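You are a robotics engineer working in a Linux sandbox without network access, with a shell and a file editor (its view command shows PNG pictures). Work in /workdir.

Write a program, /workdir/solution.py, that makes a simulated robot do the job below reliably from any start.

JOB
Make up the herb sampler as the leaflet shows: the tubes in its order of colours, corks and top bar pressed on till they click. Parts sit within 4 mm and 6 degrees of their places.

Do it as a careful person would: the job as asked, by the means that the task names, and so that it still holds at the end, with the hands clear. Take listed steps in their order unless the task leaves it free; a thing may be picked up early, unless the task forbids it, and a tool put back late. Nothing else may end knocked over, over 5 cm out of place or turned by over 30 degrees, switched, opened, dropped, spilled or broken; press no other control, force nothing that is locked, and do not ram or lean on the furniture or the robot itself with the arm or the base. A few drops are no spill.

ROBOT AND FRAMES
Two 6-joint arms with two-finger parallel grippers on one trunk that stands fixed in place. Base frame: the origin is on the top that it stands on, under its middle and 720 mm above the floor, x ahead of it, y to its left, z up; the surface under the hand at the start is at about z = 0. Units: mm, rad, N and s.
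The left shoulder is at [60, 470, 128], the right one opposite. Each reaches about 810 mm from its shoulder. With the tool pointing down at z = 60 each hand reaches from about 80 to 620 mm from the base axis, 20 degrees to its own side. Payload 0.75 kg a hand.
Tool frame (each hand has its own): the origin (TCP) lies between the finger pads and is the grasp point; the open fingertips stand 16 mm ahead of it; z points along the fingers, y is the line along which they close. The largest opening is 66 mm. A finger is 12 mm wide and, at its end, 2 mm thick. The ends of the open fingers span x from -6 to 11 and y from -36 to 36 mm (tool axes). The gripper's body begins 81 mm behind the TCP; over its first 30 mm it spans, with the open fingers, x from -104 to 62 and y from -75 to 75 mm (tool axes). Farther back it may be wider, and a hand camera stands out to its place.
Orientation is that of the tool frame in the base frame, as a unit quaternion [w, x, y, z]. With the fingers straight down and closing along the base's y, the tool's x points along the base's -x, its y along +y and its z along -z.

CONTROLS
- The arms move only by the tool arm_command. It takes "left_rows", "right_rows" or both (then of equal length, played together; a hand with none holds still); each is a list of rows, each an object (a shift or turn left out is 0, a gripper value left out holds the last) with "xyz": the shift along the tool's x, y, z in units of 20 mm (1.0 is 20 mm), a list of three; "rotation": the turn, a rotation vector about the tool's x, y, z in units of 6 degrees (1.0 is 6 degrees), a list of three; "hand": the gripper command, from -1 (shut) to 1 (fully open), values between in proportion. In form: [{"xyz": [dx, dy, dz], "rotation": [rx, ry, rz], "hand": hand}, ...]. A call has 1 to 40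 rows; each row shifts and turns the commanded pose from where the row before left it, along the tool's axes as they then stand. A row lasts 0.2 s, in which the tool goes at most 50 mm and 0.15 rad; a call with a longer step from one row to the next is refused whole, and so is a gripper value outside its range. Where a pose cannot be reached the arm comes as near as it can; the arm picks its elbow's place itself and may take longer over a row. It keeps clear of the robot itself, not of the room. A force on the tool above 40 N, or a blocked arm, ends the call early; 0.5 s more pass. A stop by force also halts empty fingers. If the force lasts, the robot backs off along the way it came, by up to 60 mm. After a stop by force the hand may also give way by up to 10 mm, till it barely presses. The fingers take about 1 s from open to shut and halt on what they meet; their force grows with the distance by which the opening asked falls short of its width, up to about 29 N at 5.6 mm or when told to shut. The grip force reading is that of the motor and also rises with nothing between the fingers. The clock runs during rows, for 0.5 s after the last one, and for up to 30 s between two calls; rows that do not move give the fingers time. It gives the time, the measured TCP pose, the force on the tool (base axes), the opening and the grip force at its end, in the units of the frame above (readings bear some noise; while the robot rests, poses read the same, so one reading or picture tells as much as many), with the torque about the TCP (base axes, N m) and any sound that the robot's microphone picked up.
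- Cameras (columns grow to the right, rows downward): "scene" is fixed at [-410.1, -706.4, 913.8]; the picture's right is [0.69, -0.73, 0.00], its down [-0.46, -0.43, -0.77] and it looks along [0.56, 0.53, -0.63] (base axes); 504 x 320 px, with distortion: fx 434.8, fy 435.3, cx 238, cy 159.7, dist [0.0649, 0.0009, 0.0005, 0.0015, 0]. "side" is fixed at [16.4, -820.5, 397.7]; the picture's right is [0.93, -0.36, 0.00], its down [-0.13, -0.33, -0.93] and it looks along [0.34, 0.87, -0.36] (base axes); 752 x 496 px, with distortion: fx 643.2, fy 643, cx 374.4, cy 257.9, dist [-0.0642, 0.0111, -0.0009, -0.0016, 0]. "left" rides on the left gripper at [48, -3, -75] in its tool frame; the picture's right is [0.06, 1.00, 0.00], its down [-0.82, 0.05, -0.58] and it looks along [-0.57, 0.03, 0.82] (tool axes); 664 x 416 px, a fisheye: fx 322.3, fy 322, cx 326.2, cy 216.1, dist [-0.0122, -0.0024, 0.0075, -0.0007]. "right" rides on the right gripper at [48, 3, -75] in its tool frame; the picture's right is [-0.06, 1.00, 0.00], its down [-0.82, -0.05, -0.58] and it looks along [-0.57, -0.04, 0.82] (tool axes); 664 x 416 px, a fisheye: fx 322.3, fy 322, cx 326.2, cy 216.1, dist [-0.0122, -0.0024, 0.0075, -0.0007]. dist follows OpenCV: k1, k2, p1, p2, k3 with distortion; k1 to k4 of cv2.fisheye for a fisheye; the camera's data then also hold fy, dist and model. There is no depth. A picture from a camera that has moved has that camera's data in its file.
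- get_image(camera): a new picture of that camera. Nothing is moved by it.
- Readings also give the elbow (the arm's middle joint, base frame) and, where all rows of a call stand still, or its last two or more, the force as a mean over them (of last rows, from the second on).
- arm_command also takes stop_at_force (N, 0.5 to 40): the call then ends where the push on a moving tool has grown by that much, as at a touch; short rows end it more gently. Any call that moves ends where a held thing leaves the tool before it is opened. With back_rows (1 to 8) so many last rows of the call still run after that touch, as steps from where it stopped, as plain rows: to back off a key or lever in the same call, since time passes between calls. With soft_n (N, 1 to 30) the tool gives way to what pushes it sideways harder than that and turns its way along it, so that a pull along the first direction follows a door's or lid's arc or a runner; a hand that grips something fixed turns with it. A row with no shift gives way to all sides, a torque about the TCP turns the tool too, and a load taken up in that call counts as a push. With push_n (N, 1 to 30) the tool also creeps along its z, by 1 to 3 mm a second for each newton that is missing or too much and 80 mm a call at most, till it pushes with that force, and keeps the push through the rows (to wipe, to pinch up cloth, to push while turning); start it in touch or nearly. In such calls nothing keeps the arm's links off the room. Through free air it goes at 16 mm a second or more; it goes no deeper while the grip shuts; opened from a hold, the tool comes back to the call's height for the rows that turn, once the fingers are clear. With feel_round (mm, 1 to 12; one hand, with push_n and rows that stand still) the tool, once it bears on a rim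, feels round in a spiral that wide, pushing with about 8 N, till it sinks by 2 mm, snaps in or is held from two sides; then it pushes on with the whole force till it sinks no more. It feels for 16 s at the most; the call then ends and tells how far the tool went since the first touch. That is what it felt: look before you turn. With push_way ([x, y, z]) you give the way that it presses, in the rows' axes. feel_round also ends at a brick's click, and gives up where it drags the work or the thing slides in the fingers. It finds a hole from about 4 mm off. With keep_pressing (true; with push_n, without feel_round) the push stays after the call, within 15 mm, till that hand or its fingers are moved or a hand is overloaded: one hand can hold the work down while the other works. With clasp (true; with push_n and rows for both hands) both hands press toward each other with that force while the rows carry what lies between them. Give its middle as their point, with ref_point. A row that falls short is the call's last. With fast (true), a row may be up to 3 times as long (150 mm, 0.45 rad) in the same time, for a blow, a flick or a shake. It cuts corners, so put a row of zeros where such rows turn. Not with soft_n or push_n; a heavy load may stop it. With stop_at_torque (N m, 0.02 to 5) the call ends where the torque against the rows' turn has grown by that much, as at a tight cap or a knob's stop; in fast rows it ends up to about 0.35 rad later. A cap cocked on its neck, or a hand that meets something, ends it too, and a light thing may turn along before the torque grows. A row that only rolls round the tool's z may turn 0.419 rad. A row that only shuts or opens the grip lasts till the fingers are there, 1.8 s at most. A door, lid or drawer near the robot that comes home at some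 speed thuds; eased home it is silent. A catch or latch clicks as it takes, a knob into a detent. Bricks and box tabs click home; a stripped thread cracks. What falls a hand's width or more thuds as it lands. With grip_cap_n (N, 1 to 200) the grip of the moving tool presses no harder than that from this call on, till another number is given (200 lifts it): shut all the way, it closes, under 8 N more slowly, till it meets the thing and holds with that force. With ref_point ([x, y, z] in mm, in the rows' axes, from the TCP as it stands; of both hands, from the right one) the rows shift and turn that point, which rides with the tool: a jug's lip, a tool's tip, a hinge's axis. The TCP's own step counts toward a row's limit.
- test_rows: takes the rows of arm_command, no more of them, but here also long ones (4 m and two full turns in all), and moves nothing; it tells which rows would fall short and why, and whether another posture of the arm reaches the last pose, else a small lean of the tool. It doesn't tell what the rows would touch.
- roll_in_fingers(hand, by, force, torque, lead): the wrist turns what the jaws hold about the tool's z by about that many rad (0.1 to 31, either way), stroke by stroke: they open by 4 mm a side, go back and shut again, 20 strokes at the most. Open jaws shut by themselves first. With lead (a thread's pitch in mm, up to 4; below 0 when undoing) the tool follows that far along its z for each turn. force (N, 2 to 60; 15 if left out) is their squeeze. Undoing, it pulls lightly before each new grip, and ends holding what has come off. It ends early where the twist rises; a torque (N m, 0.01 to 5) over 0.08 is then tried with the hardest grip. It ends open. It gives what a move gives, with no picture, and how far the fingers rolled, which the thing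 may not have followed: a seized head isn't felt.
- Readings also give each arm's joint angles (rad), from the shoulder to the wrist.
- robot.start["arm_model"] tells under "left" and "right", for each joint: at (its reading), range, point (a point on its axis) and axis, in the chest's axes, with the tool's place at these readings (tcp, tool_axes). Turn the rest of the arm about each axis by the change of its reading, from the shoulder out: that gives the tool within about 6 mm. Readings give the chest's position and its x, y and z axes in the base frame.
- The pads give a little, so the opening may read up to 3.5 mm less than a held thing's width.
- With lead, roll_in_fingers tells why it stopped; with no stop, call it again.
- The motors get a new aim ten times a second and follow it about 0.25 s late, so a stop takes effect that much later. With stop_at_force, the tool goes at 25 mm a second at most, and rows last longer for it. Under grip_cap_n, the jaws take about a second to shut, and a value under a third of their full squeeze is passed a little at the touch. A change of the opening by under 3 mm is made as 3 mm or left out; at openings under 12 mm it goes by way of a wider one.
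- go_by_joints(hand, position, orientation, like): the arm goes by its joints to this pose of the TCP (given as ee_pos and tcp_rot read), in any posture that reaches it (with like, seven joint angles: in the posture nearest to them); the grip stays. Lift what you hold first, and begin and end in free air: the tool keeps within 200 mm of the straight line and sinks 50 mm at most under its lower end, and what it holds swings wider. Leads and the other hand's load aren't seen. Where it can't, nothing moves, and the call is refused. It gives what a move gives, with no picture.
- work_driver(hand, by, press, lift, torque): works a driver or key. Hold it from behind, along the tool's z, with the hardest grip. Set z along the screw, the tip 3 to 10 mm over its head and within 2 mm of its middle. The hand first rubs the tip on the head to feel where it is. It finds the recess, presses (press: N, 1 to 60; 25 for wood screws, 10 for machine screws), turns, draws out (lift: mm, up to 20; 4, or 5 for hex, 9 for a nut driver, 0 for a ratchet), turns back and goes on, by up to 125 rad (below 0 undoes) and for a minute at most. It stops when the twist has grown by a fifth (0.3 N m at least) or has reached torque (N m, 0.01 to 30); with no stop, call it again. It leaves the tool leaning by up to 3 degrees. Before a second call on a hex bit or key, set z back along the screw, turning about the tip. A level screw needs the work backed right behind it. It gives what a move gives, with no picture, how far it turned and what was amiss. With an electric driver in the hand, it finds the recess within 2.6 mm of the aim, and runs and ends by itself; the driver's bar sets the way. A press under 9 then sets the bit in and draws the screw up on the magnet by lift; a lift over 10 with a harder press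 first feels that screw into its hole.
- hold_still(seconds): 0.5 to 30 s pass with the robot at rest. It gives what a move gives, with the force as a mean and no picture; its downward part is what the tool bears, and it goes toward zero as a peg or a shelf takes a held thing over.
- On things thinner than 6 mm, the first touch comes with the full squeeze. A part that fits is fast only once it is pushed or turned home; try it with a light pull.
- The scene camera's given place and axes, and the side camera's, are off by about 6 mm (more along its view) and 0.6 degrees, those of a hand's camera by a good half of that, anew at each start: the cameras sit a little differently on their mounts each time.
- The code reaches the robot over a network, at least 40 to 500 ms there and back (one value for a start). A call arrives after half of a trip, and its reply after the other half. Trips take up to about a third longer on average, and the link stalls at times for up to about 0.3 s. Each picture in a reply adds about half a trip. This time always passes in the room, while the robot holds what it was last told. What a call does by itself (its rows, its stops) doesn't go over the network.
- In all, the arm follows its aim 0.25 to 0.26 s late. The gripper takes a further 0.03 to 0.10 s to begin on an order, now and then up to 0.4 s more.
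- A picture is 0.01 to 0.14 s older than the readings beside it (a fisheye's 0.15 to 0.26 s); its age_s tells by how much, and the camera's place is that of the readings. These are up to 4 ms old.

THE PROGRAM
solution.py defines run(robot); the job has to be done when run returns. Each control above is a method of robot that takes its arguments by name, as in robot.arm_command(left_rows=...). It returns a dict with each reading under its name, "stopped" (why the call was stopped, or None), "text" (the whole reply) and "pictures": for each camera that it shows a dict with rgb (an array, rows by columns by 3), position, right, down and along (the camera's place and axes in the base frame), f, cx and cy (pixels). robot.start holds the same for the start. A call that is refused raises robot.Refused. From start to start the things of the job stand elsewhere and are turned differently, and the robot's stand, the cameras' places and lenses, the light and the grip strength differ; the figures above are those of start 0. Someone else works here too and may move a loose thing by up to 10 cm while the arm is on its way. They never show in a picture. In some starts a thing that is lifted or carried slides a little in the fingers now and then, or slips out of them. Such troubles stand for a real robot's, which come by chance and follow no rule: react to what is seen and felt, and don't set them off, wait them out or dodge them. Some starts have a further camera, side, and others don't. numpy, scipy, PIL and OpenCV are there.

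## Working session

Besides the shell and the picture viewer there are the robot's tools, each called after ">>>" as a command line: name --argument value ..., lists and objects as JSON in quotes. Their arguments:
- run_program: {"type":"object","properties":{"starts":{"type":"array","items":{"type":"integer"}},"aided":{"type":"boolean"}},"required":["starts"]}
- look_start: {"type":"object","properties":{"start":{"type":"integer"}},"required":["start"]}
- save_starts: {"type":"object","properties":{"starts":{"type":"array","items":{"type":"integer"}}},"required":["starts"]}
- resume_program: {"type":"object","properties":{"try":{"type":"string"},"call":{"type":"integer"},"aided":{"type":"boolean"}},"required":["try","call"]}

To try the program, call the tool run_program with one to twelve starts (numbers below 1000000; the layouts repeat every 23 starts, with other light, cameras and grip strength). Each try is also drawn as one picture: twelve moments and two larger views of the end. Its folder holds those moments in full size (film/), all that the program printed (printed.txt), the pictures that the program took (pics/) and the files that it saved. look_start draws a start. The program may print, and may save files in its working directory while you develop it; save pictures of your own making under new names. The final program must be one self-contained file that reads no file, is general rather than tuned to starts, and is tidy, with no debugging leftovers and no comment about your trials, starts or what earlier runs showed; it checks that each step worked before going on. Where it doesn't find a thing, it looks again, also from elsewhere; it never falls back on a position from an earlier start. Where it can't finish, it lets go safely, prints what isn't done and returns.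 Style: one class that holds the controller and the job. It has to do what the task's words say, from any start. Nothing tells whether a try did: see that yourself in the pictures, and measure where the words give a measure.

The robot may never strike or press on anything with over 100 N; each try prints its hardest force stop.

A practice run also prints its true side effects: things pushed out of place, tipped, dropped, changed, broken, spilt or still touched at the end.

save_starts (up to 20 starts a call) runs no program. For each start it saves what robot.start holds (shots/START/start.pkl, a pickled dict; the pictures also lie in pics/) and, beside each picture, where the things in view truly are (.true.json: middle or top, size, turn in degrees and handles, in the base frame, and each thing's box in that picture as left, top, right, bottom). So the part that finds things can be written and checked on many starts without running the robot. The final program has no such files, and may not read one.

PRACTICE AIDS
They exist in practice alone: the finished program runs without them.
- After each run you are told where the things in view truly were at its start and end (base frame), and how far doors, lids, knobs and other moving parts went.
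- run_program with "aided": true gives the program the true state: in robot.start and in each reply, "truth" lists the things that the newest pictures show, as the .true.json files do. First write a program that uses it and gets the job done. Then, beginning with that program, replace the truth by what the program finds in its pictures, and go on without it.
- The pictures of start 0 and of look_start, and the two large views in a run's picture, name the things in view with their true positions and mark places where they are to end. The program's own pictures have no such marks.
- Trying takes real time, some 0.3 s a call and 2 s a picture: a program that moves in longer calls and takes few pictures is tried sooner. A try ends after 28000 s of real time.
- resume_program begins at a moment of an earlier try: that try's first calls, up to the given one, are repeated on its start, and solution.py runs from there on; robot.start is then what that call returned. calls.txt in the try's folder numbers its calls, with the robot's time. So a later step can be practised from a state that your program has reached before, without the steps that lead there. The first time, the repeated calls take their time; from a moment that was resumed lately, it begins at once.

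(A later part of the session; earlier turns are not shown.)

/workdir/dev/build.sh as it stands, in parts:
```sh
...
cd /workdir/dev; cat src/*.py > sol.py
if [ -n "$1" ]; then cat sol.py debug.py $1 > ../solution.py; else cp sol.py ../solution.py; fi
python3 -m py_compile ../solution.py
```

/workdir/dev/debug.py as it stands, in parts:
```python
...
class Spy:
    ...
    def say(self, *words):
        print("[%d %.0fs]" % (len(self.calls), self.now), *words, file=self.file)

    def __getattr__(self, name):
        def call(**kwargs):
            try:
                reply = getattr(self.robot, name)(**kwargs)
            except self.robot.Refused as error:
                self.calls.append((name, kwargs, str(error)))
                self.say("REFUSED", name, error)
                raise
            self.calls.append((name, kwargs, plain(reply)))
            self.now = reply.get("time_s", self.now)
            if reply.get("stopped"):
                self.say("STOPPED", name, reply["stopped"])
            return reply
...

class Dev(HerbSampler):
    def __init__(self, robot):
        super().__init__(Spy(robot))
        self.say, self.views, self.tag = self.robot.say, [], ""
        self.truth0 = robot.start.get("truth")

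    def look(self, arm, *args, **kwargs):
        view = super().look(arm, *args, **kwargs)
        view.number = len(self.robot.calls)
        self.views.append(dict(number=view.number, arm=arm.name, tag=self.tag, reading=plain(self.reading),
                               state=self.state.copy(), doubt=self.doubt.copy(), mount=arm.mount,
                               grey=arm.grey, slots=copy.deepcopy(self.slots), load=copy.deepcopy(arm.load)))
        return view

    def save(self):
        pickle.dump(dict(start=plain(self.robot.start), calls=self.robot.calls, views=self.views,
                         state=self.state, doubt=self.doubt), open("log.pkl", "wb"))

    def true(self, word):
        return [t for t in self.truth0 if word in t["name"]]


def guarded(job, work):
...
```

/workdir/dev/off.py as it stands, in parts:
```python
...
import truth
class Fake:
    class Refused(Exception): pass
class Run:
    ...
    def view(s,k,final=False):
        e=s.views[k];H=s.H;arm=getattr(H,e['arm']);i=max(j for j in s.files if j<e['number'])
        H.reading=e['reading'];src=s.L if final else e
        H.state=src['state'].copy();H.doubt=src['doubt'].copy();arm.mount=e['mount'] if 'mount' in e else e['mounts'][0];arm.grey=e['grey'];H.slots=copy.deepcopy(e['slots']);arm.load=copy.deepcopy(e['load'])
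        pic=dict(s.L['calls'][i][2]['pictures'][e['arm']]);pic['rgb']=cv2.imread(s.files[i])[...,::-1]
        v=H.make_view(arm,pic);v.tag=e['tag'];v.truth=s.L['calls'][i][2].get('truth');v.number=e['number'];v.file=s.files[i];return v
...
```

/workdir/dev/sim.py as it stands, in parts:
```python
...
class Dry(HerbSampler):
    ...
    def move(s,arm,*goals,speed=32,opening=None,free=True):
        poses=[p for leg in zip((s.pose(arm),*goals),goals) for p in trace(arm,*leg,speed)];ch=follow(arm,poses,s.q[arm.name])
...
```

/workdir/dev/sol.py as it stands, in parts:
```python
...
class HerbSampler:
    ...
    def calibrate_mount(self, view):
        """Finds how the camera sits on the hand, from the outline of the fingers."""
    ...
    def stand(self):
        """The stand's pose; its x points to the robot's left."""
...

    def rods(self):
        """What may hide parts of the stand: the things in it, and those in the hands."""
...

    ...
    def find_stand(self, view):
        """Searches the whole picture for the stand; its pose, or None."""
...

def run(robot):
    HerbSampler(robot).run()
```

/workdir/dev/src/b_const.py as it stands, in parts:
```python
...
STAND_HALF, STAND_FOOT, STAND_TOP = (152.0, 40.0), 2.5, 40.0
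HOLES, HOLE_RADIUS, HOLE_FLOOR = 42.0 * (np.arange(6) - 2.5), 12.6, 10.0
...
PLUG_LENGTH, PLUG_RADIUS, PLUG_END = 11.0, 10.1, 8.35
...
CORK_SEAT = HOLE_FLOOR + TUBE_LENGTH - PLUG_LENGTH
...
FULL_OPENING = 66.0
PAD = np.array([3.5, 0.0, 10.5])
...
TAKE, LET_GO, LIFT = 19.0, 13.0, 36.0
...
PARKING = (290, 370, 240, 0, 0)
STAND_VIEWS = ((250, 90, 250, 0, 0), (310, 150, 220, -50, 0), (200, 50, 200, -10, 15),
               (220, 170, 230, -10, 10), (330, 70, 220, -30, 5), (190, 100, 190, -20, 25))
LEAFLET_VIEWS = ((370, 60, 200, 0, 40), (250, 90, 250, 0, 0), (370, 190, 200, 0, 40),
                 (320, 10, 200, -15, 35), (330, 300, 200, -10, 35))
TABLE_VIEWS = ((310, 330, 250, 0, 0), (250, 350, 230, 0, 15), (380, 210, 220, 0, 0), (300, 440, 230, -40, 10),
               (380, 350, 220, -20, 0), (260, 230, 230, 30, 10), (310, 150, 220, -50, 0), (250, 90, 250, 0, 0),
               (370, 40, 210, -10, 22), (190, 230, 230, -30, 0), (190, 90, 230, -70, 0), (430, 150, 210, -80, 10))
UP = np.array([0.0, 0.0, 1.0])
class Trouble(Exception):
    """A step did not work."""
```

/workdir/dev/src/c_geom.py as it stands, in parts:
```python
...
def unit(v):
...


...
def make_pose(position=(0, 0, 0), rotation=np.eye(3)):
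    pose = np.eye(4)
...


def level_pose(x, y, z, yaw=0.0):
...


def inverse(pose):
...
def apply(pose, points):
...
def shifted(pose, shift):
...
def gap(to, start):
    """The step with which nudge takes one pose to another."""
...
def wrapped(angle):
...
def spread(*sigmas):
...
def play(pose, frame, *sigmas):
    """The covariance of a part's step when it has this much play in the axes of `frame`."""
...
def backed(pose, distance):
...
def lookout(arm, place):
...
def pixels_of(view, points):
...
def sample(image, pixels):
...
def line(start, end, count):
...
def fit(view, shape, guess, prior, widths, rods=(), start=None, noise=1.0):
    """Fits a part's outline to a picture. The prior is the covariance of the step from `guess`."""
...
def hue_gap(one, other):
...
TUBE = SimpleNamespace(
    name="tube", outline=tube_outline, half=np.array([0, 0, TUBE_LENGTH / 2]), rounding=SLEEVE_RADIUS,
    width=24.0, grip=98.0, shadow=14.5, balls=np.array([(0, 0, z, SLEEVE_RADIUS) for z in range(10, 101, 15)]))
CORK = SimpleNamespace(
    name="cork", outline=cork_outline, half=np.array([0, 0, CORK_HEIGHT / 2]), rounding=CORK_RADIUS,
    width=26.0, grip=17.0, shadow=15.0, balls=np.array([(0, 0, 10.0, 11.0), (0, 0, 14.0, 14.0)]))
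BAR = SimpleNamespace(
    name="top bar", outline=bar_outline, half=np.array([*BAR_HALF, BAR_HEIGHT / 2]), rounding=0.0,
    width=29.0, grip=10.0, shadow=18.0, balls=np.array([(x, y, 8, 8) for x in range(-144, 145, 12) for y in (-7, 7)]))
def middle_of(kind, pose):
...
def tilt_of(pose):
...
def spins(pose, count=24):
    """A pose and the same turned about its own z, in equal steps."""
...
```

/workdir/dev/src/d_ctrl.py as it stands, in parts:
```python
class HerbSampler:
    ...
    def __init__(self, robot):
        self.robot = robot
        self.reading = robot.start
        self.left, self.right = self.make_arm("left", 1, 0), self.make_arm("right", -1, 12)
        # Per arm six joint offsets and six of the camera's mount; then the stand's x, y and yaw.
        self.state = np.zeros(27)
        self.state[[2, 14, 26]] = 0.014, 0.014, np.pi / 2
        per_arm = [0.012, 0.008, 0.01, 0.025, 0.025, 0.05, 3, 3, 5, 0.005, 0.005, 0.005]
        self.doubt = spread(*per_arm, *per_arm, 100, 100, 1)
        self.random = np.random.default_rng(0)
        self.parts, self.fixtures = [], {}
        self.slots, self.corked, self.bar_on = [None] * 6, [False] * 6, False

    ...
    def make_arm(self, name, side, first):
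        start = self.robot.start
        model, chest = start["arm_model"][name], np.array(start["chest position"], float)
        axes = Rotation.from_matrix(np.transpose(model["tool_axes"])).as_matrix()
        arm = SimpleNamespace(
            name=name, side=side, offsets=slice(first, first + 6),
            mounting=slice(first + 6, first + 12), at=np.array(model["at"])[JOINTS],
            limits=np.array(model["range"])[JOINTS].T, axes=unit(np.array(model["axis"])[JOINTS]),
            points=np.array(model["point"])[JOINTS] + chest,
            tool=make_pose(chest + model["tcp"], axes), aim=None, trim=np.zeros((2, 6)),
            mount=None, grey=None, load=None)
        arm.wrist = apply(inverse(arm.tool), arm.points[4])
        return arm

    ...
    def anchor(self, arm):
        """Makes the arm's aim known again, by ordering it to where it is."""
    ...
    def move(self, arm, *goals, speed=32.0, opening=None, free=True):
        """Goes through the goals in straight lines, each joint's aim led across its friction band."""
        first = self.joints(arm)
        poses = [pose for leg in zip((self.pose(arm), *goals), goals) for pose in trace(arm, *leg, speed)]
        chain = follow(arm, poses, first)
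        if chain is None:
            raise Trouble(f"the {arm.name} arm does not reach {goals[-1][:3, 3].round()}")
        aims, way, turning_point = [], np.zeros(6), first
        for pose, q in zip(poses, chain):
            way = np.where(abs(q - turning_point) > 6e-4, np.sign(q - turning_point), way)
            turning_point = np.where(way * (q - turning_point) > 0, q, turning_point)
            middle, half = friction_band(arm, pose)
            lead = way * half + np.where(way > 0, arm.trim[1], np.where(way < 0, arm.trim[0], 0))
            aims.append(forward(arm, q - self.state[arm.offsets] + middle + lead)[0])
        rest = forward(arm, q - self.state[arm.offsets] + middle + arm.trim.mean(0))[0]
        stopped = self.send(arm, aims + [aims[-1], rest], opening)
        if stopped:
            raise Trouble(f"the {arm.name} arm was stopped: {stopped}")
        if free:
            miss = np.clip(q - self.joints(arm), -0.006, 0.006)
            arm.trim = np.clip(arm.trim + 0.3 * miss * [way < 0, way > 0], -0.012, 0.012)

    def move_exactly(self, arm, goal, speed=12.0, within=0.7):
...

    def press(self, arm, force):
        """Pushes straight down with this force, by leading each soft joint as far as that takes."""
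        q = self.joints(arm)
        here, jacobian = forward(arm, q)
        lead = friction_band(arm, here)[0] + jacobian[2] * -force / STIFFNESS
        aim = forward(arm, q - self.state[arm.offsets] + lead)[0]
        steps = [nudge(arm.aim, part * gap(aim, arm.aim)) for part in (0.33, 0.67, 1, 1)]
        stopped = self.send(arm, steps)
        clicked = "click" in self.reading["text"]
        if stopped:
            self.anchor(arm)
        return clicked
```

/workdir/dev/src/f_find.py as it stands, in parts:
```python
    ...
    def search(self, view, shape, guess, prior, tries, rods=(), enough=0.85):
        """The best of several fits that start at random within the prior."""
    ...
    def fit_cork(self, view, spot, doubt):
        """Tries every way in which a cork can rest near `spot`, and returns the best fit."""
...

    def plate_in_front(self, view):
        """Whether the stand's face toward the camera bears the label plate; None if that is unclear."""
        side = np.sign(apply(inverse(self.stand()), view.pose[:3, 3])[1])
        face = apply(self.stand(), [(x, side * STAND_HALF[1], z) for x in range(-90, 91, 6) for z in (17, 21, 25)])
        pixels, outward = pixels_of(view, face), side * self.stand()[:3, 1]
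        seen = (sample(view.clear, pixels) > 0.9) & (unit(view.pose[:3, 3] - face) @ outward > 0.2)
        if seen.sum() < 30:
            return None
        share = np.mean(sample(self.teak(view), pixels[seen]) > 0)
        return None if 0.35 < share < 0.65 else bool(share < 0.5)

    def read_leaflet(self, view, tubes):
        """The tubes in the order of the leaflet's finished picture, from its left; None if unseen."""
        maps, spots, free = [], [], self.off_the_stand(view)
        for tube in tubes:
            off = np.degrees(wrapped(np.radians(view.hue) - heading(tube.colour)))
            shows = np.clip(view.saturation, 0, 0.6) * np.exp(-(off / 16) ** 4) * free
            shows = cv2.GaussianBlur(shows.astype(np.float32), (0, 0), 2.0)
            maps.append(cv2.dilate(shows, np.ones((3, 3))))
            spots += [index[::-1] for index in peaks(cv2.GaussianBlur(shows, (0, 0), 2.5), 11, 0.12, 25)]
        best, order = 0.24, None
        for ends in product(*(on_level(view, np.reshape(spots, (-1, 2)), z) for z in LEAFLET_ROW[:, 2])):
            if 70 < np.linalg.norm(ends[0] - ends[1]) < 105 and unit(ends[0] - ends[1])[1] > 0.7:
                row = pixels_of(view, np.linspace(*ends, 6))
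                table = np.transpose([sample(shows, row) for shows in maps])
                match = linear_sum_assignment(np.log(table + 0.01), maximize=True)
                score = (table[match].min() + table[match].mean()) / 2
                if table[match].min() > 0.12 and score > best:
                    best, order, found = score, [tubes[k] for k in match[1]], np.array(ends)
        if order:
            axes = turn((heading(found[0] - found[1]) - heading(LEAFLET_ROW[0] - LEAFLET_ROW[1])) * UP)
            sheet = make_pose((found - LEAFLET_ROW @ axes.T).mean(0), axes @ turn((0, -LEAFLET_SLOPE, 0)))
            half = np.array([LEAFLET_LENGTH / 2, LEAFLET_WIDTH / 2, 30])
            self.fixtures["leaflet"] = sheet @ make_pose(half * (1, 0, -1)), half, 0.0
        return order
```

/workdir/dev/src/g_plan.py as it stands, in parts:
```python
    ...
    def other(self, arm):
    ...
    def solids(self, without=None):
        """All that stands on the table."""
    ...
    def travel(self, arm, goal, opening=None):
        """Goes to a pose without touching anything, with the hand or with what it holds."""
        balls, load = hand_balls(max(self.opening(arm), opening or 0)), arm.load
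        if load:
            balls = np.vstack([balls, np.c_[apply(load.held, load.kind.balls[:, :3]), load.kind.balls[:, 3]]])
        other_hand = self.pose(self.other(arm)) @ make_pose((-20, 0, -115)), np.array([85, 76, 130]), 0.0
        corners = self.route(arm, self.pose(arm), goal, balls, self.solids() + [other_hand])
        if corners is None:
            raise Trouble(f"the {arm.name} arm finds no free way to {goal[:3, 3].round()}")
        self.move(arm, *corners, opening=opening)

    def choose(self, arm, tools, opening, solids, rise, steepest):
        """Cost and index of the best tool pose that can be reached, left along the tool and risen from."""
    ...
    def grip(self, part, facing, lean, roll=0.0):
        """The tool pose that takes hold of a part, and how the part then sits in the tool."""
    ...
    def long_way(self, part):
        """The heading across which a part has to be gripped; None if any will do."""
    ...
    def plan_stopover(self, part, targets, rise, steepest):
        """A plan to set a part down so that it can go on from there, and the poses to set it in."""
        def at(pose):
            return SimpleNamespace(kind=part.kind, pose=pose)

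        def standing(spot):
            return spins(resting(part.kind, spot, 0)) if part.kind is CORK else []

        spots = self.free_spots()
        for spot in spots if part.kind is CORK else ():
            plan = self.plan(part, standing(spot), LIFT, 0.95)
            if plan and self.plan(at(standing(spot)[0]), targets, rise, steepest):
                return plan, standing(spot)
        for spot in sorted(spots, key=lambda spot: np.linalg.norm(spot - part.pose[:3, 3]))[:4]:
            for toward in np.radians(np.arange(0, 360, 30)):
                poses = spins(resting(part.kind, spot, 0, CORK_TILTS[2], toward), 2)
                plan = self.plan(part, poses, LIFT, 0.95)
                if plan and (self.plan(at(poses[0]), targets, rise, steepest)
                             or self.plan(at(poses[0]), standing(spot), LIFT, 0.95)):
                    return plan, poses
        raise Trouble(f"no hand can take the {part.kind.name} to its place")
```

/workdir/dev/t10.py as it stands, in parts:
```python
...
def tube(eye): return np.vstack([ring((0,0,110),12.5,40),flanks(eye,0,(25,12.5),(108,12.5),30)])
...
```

```bash
cd /workdir/dev; python3 - <<'E'
s=open('src/f_find.py').read()
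a=s.index("    def plate_in_front(");b=s.index("    def read_leaflet(")
s=s[:a]+'''    def plate_side(self, view):
        """+1 or -1 for the side, along the stand's y, that bears the label plate; 0 if that is unclear."""
        side = np.sign(apply(inverse(self.stand()), view.pose[:3, 3])[1])
        face = apply(self.stand(), [(x, side * STAND_HALF[1], z) for x in range(-90, 91, 6) for z in (17, 21, 25)])
        pixels, outward = pixels_of(view, face), side * self.stand()[:3, 1]
        seen = (sample(view.clear, pixels) > 0.9) & (unit(view.pose[:3, 3] - face) @ outward > 0.25)
        teak = np.mean(sample(self.teak(view), pixels[seen])) if seen.sum() > 40 else 0
        return -side * np.sign(teak) * (abs(teak) > 0.4)

'''+s[b:]
s=s.replace("            self.dbg = guess, sheet.share, best\n","")
s+='''    def note(self, view, kind):
        """Adds the parts of this kind that the picture shows to those known."""
        finder = self.find_tubes if kind is TUBE else self.find_corks if kind is CORK else self.find_bars
        for part in sorted(finder(view), key=lambda part: part.share):
            same = [known for known in self.loose(kind) if kind is BAR
                    or np.linalg.norm(middle_of(kind, known.pose) - middle_of(kind, part.pose)) < 22
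                    or kind is TUBE and hue_gap(known.colour, part.colour) < 0.14]
            self.forget(*same)
            self.parts.append(part)

    def loose(self, kind):
        return [part for part in self.parts if part.kind is kind]

    def forget(self, *parts):
        self.parts = [known for known in self.parts if all(known is not part for part in parts)]

    def locate(self, view, part):
        """Measures a part anew from close by; False if it is not there."""
        middle = middle_of(part.kind, part.pose)
        if part.kind is CORK:
            found = self.fit_cork(view, middle, 5)
        else:
            lying = self.long_way(part) is not None
            prior = play(part.pose, make_pose(middle), 5, 5, 4, 0.012, 0.012, 0.04 if lying else 0.001)
            found = self.search(view, part.kind.outline, part.pose, prior, 25, self.rods())
        if found.share < 0.7 or found.hits < 25:
            return False
        part.pose = found.pose
        return True

    def check_load(self, view):
        """Measures how the part sits in the fingers, allowing for more play if it has slid."""
        part = view.arm.load
        guess, pads = view.tool @ part.held, view.tool @ make_pose(PAD)
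        best = None
        for slack in (1, 4):
            prior = play(guess, pads, 1.5 * slack, 0.6, 2 * slack, 0.015, 0.03 * slack, 0.015)
            found = self.search(view, part.kind.outline, guess, prior, 6 * slack, enough=0.8)
            best = found if best is None or found.hits > best.hits + 4 else best
            if best.share > 0.8:
                break
        if best.share > 0.55:
            part.held = inverse(view.tool) @ best.pose
        return best

'''
open('src/f_find.py','w').write(s)
s=open('src/d_ctrl.py').read()
s=s.replace("mount=None, grey=None","mount=None, mount_fits=0, grey=None")
s=s.replace("        self.parts, self.fixtures = [], {}\n","        self.parts, self.fixtures, self.plate, self.colours = [], {}, 0, None\n")
s=s.replace("    def press(",'''    def lower(self, arm, most):
        """Sinks until something bears the hand up, by `most` at the most."""
        goal = self.pose(arm)
        for _ in range(int(most / 6)):
            goal = shifted(goal, -6 * UP)
            self.move(arm, goal, speed=4, free=False)
            if self.pose(arm)[2, 3] - goal[2, 3] > 4.5:
                return

    def press(''')
open('src/d_ctrl.py','w').write(s)
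E
cat > src/h_job.py <<'E'
    # ------------------------------------------------------------ looking round

    def park(self, arm):
        if arm.side * self.pose(arm)[1, 3] < 300 or self.pose(arm)[2, 3] < 190:
            self.travel(arm, lookout(arm, PARKING))

    def views(self, arm, places):
        """A picture from each of these lookouts that the hand can get to."""
        for place in places:
            self.park(self.other(arm))
            try:
                self.travel(arm, lookout(arm, place), None if arm.load else FULL_OPENING)
            except NoWay:
                continue
            view = self.look(arm)
            if arm.mount_fits < 2 and not arm.load:
                arm.mount_fits += self.calibrate_mount(view)
            yield view

    def survey_stand(self, arm):
        """Sees the stand from several sides, which calibrates the arm and shows the label plate."""
        seen = 0
        for view in self.views(arm, STAND_VIEWS):
            if seen and self.track_stand(view) is not None or self.find_stand(view) is not None:
                seen += 1
                self.plate += 0 if self.colours else self.plate_side(view)
            if seen >= 3 and arm.mount_fits and self.plate:
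                return
        if not seen or not self.plate:
            raise Trouble("the stand and its label plate are not to be seen")

    def survey(self, kind, enough, near=None):
        """Looks for parts of a kind, first around `near`, until there are enough."""
        first = self.right if kind is CORK else self.left
        places = list(product((first, self.other(first)), TABLE_VIEWS))
        if near is not None:
            places.sort(key=lambda place: np.linalg.norm(apply(lookout(*place), 200 * UP)[:2] - near[:2]))
        for arm, place in places:
            if enough():
                return
            for view in self.views(arm, [place]):
                self.note(view, kind)

    def survey_leaflet(self):
        """Learns the order of colours."""
        self.survey(TUBE, lambda: len(self.loose(TUBE)) >= 6)
        tubes = sorted(self.loose(TUBE), key=lambda tube: -tube.share)[:6]
        if len(tubes) < 6:
            raise Trouble(f"only {len(tubes)} tubes are to be seen")
        for arm in (self.left, self.right):
            for view in self.views(arm, LEAFLET_VIEWS):
                self.note(view, BAR)
                order = self.read_leaflet(view, tubes)
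                if order:
                    self.colours = [tube.colour for tube in order]
                    return
        raise Trouble("the leaflet cannot be read")

    def observe(self, arm):
        """Measures the stand and the held part in one picture."""
        view, before = self.look(arm), self.stand()
        if self.track_stand(view) is None and self.find_stand(view) is None:
            raise Trouble("the stand is not where it was")
        if np.linalg.norm(gap(self.stand(), before) * [1, 1, 1, 150, 150, 150]) > 12:
            raise Trouble("the stand has moved")
        if arm.load:
            self.check_load(view)
        return view

    # ------------------------------------------------------------ handling

    def take(self, part, plan):
        """Picks a part up; False if a close look shows that the plan no longer suits."""
        arm, kind, (facing, lean, roll) = plan.arm, part.kind, plan.way
        self.park(self.other(arm))
        self.travel(arm, backed(self.grip(part, *plan.way)[0], 50), kind.width + TAKE)
        before, along = part.pose, self.long_way(part)
        if not self.locate(self.look(arm), part):
            self.forget(part)
            self.lost = before[:3, 3]
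            return False
        if np.linalg.norm(middle_of(kind, part.pose) - middle_of(kind, before)) > 10 or abs(tilt_of(part.pose) - tilt_of(before)) > 0.2:
            return False
        turned = 0 if along is None else wrapped(self.long_way(part) - along)
        if abs(turned) > 0.2:
            return False
        tool, held = self.grip(part, facing + turned, lean, roll)
        self.move(arm, backed(tool, 30), tool, speed=14)
        self.move_exactly(arm, tool)
        part.held = shifted(held, apply(inverse(self.pose(arm)), tool[:3, 3]) * (1, 0, 1))
        self.set_opening(arm, 0)
        if abs(self.opening(arm) - kind.width) > 3.5:
            self.set_opening(arm, kind.width + TAKE)
            self.move(arm, backed(tool, 50), speed=14, free=False)
            raise Trouble(f"the fingers missed the {kind.name}")
        self.forget(part)
        arm.load = part
        self.move(arm, shifted(tool, LIFT * UP), speed=10, free=False)
        return True

    def carry(self, arm, targets, rise, steepest):
        """Brings the held part to `rise` over the best of the target poses, and tells which that is."""
        tools, opening = [target @ inverse(arm.load.held) for target in targets], arm.load.kind.width + LET_GO
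        self.park(self.other(arm))
        left = list(range(len(tools)))
        for _ in range(4):
            choice = self.choose(arm, [tools[k] for k in left], opening, self.solids(), rise, steepest)
            if choice is None:
                break
            index = left.pop(choice[1])
            try:
                self.travel(arm, shifted(tools[index], rise * UP))
                return index
            except NoWay:
                continue
        raise NoWay(f"the {arm.load.kind.name} cannot be brought to its place")

    def let_go(self, arm):
        self.move(arm, self.pose(arm), free=False)
        self.set_opening(arm, self.opening(arm) + LET_GO)
        arm.load = None
        self.move(arm, backed(self.pose(arm), 50), speed=12, free=False)

    def set_down(self, arm, poses):
        """Sets the held part on the table, in one of these poses."""
        part = arm.load
        pose = poses[self.carry(arm, poses, LIFT, 0.95)]
        self.check_load(self.look(arm))
        self.move(arm, shifted(pose, 7 * UP) @ inverse(part.held), speed=12)
        self.lower(arm, 24)
        part.pose = pose
        self.parts.append(part)
        self.let_go(arm)

    def candidates(self, kind, place):
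        """The loose parts that would do; for a tube, `place` is its number in the order of colours."""
        if kind is TUBE:
            return [tube for tube in self.loose(TUBE)
                    if np.argmin([hue_gap(tube.colour, colour) for colour in self.colours]) == place]
        return sorted(self.loose(kind), key=lambda part: (tilt_of(part.pose) > 0.5, -part.pose[1, 3]))

    def bring(self, kind, seats, rise, steepest, place=None):
        """Brings a part over one of these poses in the stand; returns the arm and that pose."""
        for _ in range(14):
            targets = [self.stand() @ seat for seat in seats]
            for arm in (self.left, self.right):
                if arm.load:
                    return arm, seats[self.carry(arm, targets, rise, steepest)]
            self.survey(kind, lambda: self.candidates(kind, place), self.lost)
            self.lost = None
            for part in self.candidates(kind, place):
                plan, stopover = self.plan(part, targets, rise, steepest), None
                if plan is None:
                    plan, stopover = self.plan_stopover(part, targets, rise, steepest)
                if plan:
                    if self.take(part, plan) and stopover:
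                        self.set_down(plan.arm, stopover)
                    break
            else:
                break
        raise Trouble(f"no {kind.name} can be brought to its place")

    def over(self, arm, seat, height, offset=(0, 0)):
        """The tool pose that holds the load so high over its seat in the stand."""
        return self.stand() @ shifted(seat, (*offset, height)) @ inverse(arm.load.held)

    def height_over(self, arm, seat):
        return (self.pose(arm) @ arm.load.held)[2, 3] - seat[2, 3]

    def insert(self, arm, seat, depth):
        """Finds the mouth that lies `depth` over the seat and starts the held part into it."""
        for offset in ((0, 0), (0, 0), (2.5, 0), (-2.5, 0), (0, 2.5), (0, -2.5)):
            for height in (depth + 10, depth + 4):
                self.observe(arm)
                self.move(arm, self.over(arm, seat, height, offset), speed=8)
            self.move_exactly(arm, self.over(arm, seat, depth + 3, offset))
            self.move(arm, self.over(arm, seat, depth - 12, offset), speed=3, free=False)
            if self.height_over(arm, seat) < depth - 4.5:
                return
            self.move(arm, self.over(arm, seat, depth + 14), speed=8, free=False)
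        raise Trouble(f"the {arm.load.kind.name} does not go in")

    def measure(self, view, kind, seat, *sigmas):
        """The step from its seat to where a part is seen in the stand; None if it is not seen."""
        guess = self.stand() @ seat
        found = self.search(view, kind.outline, guess, spread(*sigmas), 15, enough=0.75)
        return gap(found.pose, guess) if found.share > 0.55 and found.hits > 20 else None

    # ------------------------------------------------------------ the steps

    def put_tube(self, place, slot):
        arm, seat = self.bring(TUBE, spins(level_pose(HOLES[slot], 0, HOLE_FLOOR)), 52, 0.8, place)
        self.insert(arm, seat, STAND_TOP - HOLE_FLOOR)
        self.move(arm, self.over(arm, seat, -5), speed=5, free=False)
        if self.height_over(arm, seat) > 8:
            self.move(arm, self.over(arm, seat, 52), speed=8, free=False)
            raise Trouble("the tube sticks in its hole")
        self.slots[slot] = True
        self.let_go(arm)
        self.measure(self.observe(arm), TUBE, seat, 1.5, 1.5, 3, 0.02, 0.02, 0.001)

    def put_cork(self, slot):
        arm, seat = self.bring(CORK, spins(level_pose(HOLES[slot], 0, CORK_SEAT)), 30, 0.48)
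        self.insert(arm, seat, PLUG_LENGTH)
        clicked = any(self.press(arm, force) for force in (10, 16, 22, 28, 28))
        self.corked[slot] = True
        self.let_go(arm)
        self.measure(self.observe(arm), CORK, seat, 2, 2, 4, 0.05, 0.05, 0.001)

    def recover(self):
        """After a mishap: takes the arms in hand again and sees what they still hold."""
        for arm in (self.left, self.right):
            self.anchor(arm)
            if arm.load and self.opening(arm) < arm.load.kind.width - 7:
                self.lost, arm.load = self.pose(arm)[:3, 3], None

    def persist(self, step, *arguments):
        for attempt in range(6):
            try:
                return step(*arguments)
            except Trouble:
                if attempt == 5:
                    raise
                self.recover()

    def run(self):
        self.recover()
        self.survey_stand(self.left)
        self.survey_leaflet()
        slots = range(6) if self.plate < 0 else range(5, -1, -1)
        for group in ((0, 1, 2), (3, 4, 5)):
            for place in sorted(group, key=slots.__getitem__):
                self.persist(self.put_tube, place, slots[place])
        self.survey_stand(self.right)
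        self.survey(CORK, lambda: len(self.loose(CORK)) >= 6)
        for slot in (2, 1, 0, 3, 4, 5):
            self.persist(self.put_cork, slot)
        self.park(self.left)
        self.park(self.right)
E
python3 - <<'E'
s=open('src/g_plan.py').read()
s=s.replace('raise Trouble(f"the {arm.name} arm finds no free way','raise NoWay(f"the {arm.name} arm finds no free way').replace('''        raise Trouble(f"no hand can take the {part.kind.name} to its place")''','        return None, None')
open('src/g_plan.py','w').write(s)
s=open('src/b_const.py').read()
s=s.replace('''    """A step did not work."""
''','''    """A step did not work."""


class NoWay(Trouble):
    """A hand cannot get to a pose; it has not moved."""


''')
open('src/b_const.py','w').write(s)
s=open('src/d_ctrl.py').read()
s=s.replace("self.plate, self.colours = [], {}, 0, None","self.plate, self.colours, self.lost = [], {}, 0, None, None")
s=s.replace('raise Trouble(f"the {arm.name} arm does not reach','raise NoWay(f"the {arm.name} arm does not reach')
open('src/d_ctrl.py','w').write(s)

s=open('debug.py').read()
s=s.replace('''            if reply.get("stopped"):''','''            for line in reply.get("text", "").split("\\n"):
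                if any(w in line.lower() for w in ("sound", "click", "thud", "heard")): self.say("SOUND", line[:200])
            if reply.get("stopped"):''')
s=s.replace("grey=arm.grey, slots=copy.deepcopy(self.slots), load=copy.deepcopy(arm.load)))","grey=arm.grey, world=dump(self)))")
s=s.replace("class Dev(HerbSampler):",'''def flat(part):
    return part and {**vars(part), "kind": part.kind.name}


def dump(H):
    return copy.deepcopy(dict(slots=H.slots, corked=H.corked, bar_on=H.bar_on, fixtures=H.fixtures, plate=H.plate, colours=H.colours, lost=H.lost,
                              parts=[flat(p) for p in H.parts], loads=[flat(a.load) for a in (H.left, H.right)]))


def restore(H, world):
    kinds = {k.name: k for k in (TUBE, CORK, BAR)}
    back = lambda d: d and SimpleNamespace(**{**d, "kind": kinds[d["kind"]]})
    world = copy.deepcopy(world)
    H.parts = [back(p) for p in world.pop("parts")]
    H.left.load, H.right.load = [back(p) for p in world.pop("loads")]
    vars(H).update(world)


def short(x):
    if isinstance(x, SimpleNamespace):
        if hasattr(x, "side"): return x.name[0].upper()
        if hasattr(x, "rgb"): return "v%d" % x.number
        if hasattr(x, "way"): return "plan(%s %s c%.0f)" % (x.arm.name[0].upper(), np.degrees(x.way).round().astype(int).tolist(), x.cost)
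        if hasattr(x, "kind"): return "%s(%s t%.0f)" % (x.kind.name, middle_of(x.kind, x.pose).round(1).tolist(), np.degrees(tilt_of(x.pose)))
        if hasattr(x, "outline"): return x.name
        if hasattr(x, "share"): return "fit(%d %.2f)" % (x.hits, x.share)
    if isinstance(x, np.ndarray):
        if x.shape == (6,): return "%s%s" % (x[:3].round(1).tolist(), np.degrees(x[3:]).round(1).tolist())
        return str((x[:3, 3] if x.shape == (4, 4) else x).round(1).tolist())
    if isinstance(x, (list, tuple)): return "[%d]" % len(x) if len(x) > 6 else "[" + " ".join(map(short, x)) + "]"
    if callable(x): return ""
    return "%.2f" % x if isinstance(x, float) else str(x)


def traced(name, before=False):
    def method(self, *args, **kwargs):
        text = name + " " + " ".join(map(short, args))
        if before: self.say(">", text); self.tag = name
        try:
            result = getattr(HerbSampler, name)(self, *args, **kwargs)
        except Trouble as trouble:
            if not getattr(trouble, "told", 0): self.say("TROUBLE in", text, ":", trouble)
            trouble.told = 1
            raise
        if not before: self.say("   ", name, *map(short, args), "->", short(result))
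        return result
    return method


class Dev(HerbSampler):
    for _name in ("put_tube", "put_cork", "put_bar", "take", "set_down", "insert", "recover", "survey_stand", "survey_leaflet", "let_go", "thumb"): locals()[_name] = traced(_name, True)
    for _name in ("locate", "measure", "find_stand", "height_over", "plate_side", "find_tubes", "find_corks", "find_bars", "calibrate_mount", "carry"): locals()[_name] = traced(_name)

    def track_stand(self, view, *args):
        a, t = self.stand(), view.tool
        result = super().track_stand(view, *args)
        self.say("    track", short(view), None if result is None else short(gap(inverse(self.stand()) @ view.tool, inverse(a) @ t)))
        return result

    def check_load(self, view):
        a = view.arm.load.held
        result = super().check_load(view)
        self.say("    load", short(view), short(result), short(gap(view.arm.load.held, a)))
        return result

    def press(self, arm, force):
        a = self.pose(arm)
        result = super().press(arm, force)
        self.say("    press", force, result, short(gap(self.pose(arm), a)), self.reading[arm.name + "_force"])
        return result

    def set_opening(self, arm, opening, **options):
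        super().set_opening(arm, opening, **options)
        self.say("    opening", short(opening), self.opening(arm), self.reading[arm.name + "_grasp_force"])

    def checkpoint(self, name):
        arms = [{k: getattr(a, k) for k in ("aim", "trim", "mount", "mount_fits", "grey")} for a in (self.left, self.right)]
        pickle.dump(dict(world=dump(self), state=self.state, doubt=self.doubt, arms=arms, calls=len(self.robot.calls)), open("cp_%s.pkl" % name, "wb"))
        self.say("CHECKPOINT", name, len(self.robot.calls))

    def resume(self, path):
        cp = pickle.load(open(path, "rb"))
        restore(self, cp["world"]); self.state, self.doubt = cp["state"], cp["doubt"]
        for arm, values in zip((self.left, self.right), cp["arms"]): vars(arm).update(values)

    def persist(self, step, *arguments):
        self.checkpoint("%03d" % len(self.robot.calls))
        return super().persist(step, *arguments)
''')
s+='''

def run(robot):
    H = Dev(robot)
    guarded(H, H.run)
    H.checkpoint("end")
'''
open('debug.py','w').write(s)
s=open('off.py').read()
s=s.replace(";H.slots=copy.deepcopy(e['slots']);arm.load=copy.deepcopy(e['load'])",";restore(H,e['world'])")
s=s.replace("class Fake:","exec(open('/workdir/dev/debug.py').read())\nclass Fake:")
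open('off.py','w').write(s)
E
echo > none.py; ./build.sh none.py
```

```text
(no output)
```

>>> run_program --starts '[3,9]'

```text
start 3: the program ran to its end; ended at 2 s after 2 calls; force stops 0; side effects: none; picture: runs/010_start3/film.png
truly, at the start (base frame, mm): teak tube stand middle [334.0, 14.0, 73.0], turned -87.0 degrees; moringa tube middle [350.0, 377.0, 61.0], turned -90.0 degrees; roselle tube middle [290.0, 377.0, 61.0], turned -90.0 degrees; lemongrass tube middle [350.0, 261.0, 61.0], turned -90.0 degrees; blue pea tube middle [290.0, 319.0, 61.0], turned -90.0 degrees; turmeric tube middle [290.0, 261.0, 61.0], turned -90.0 degrees; basil tube middle [350.0, 319.0, 61.0], turned -90.0 degrees; cork middle [294.0, -189.0, 18.0], turned 22.0 degrees; cork middle [340.0, -263.0, 18.0], turned -68.0 degrees; cork middle [313.0, -329.0, 18.0], turned -135.0 degrees; cork middle [365.0, -197.0, 18.0], turned 89.0 degrees; cork middle [408.0, -281.0, 12.0], turned 60.0 degrees; cork middle [378.0, -354.0, 13.0], turned -22.0 degrees; top bar middle [441.0, 43.0, 8.0], turned -89.0 degrees; small parts board middle [333.0, -252.0, 3.0], turned -91.0 degrees; filling block middle [320.0, 319.0, 13.0], turned -90.0 degrees
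truly, at the end (base frame, mm): teak tube stand middle [334.0, 14.0, 73.0], turned -87.0 degrees; moringa tube middle [350.0, 377.0, 61.0], turned -90.0 degrees; roselle tube middle [290.0, 377.0, 61.0], turned -90.0 degrees; lemongrass tube middle [350.0, 261.0, 61.0], turned -90.0 degrees; blue pea tube middle [290.0, 319.0, 61.0], turned -90.0 degrees; turmeric tube middle [290.0, 261.0, 61.0], turned -90.0 degrees; basil tube middle [350.0, 319.0, 61.0], turned -90.0 degrees; cork middle [294.0, -189.0, 18.0], turned 22.0 degrees; cork middle [340.0, -263.0, 18.0], turned -68.0 degrees; cork middle [313.0, -329.0, 18.0], turned -135.0 degrees; cork middle [365.0, -197.0, 18.0], turned 89.0 degrees; cork middle [408.0, -281.0, 12.0], turned 60.0 degrees; cork middle [378.0, -354.0, 13.0], turned -22.0 degrees; top bar middle [441.0, 43.0, 8.0], turned -89.0 degrees; small parts board middle [333.0, -252.0, 3.0], turned -91.0 degrees; filling block middle [320.0, 319.0, 13.0], turned -90.0 degrees
TypeError: 'list' object is not callable

start 9: the program ran to its end; ended at 2 s after 2 calls; force stops 0; side effects: none; picture: runs/010_start9/film.png
truly, at the start (base frame, mm): teak tube stand middle [330.0, 68.0, 73.0], turned -81.0 degrees; moringa tube middle [338.0, 438.0, 61.0], turned -54.0 degrees; roselle tube middle [289.0, 403.0, 61.0], turned -54.0 degrees; lemongrass tube middle [405.0, 344.0, 61.0], turned -54.0 degrees; blue pea tube middle [323.0, 356.0, 61.0], turned -54.0 degrees; turmeric tube middle [356.0, 309.0, 61.0], turned -54.0 degrees; basil tube middle [371.0, 391.0, 61.0], turned -54.0 degrees; cork middle [285.0, -154.0, 18.0], turned 99.0 degrees; cork middle [322.0, -206.0, 18.0], turned 17.0 degrees; cork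 middle [323.0, -266.0, 18.0], turned 36.0 degrees; cork middle [344.0, -145.0, 18.0], turned 99.0 degrees; cork middle [372.0, -185.0, 18.0], turned 177.0 degrees; cork middle [374.0, -253.0, 18.0], turned 31.0 degrees; top bar middle [446.0, 51.0, 8.0], turned -90.0 degrees; filling block middle [347.0, 374.0, 13.0], turned -54.0 degrees; small parts board middle [323.0, -205.0, 3.0], turned -81.0 degrees
truly, at the end (base frame, mm): teak tube stand middle [330.0, 68.0, 73.0], turned -81.0 degrees; moringa tube middle [338.0, 438.0, 61.0], turned -54.0 degrees; roselle tube middle [289.0, 403.0, 61.0], turned -54.0 degrees; lemongrass tube middle [405.0, 344.0, 61.0], turned -54.0 degrees; blue pea tube middle [323.0, 356.0, 61.0], turned -54.0 degrees; turmeric tube middle [356.0, 309.0, 61.0], turned -54.0 degrees; basil tube middle [371.0, 391.0, 61.0], turned -54.0 degrees; cork middle [285.0, -154.0, 18.0], turned 99.0 degrees; cork middle [322.0, -206.0, 18.0], turned 17.0 degrees; cork middle [323.0, -266.0, 18.0], turned 36.0 degrees; cork middle [344.0, -145.0, 18.0], turned 99.0 degrees; cork middle [372.0, -185.0, 18.0], turned 177.0 degrees; cork middle [374.0, -253.0, 18.0], turned 31.0 degrees; top bar middle [446.0, 51.0, 8.0], turned -90.0 degrees; filling block middle [347.0, 374.0, 13.0], turned -54.0 degrees; small parts board middle [323.0, -205.0, 3.0], turned -81.0 degrees
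TypeError: 'list' object is not callable
```

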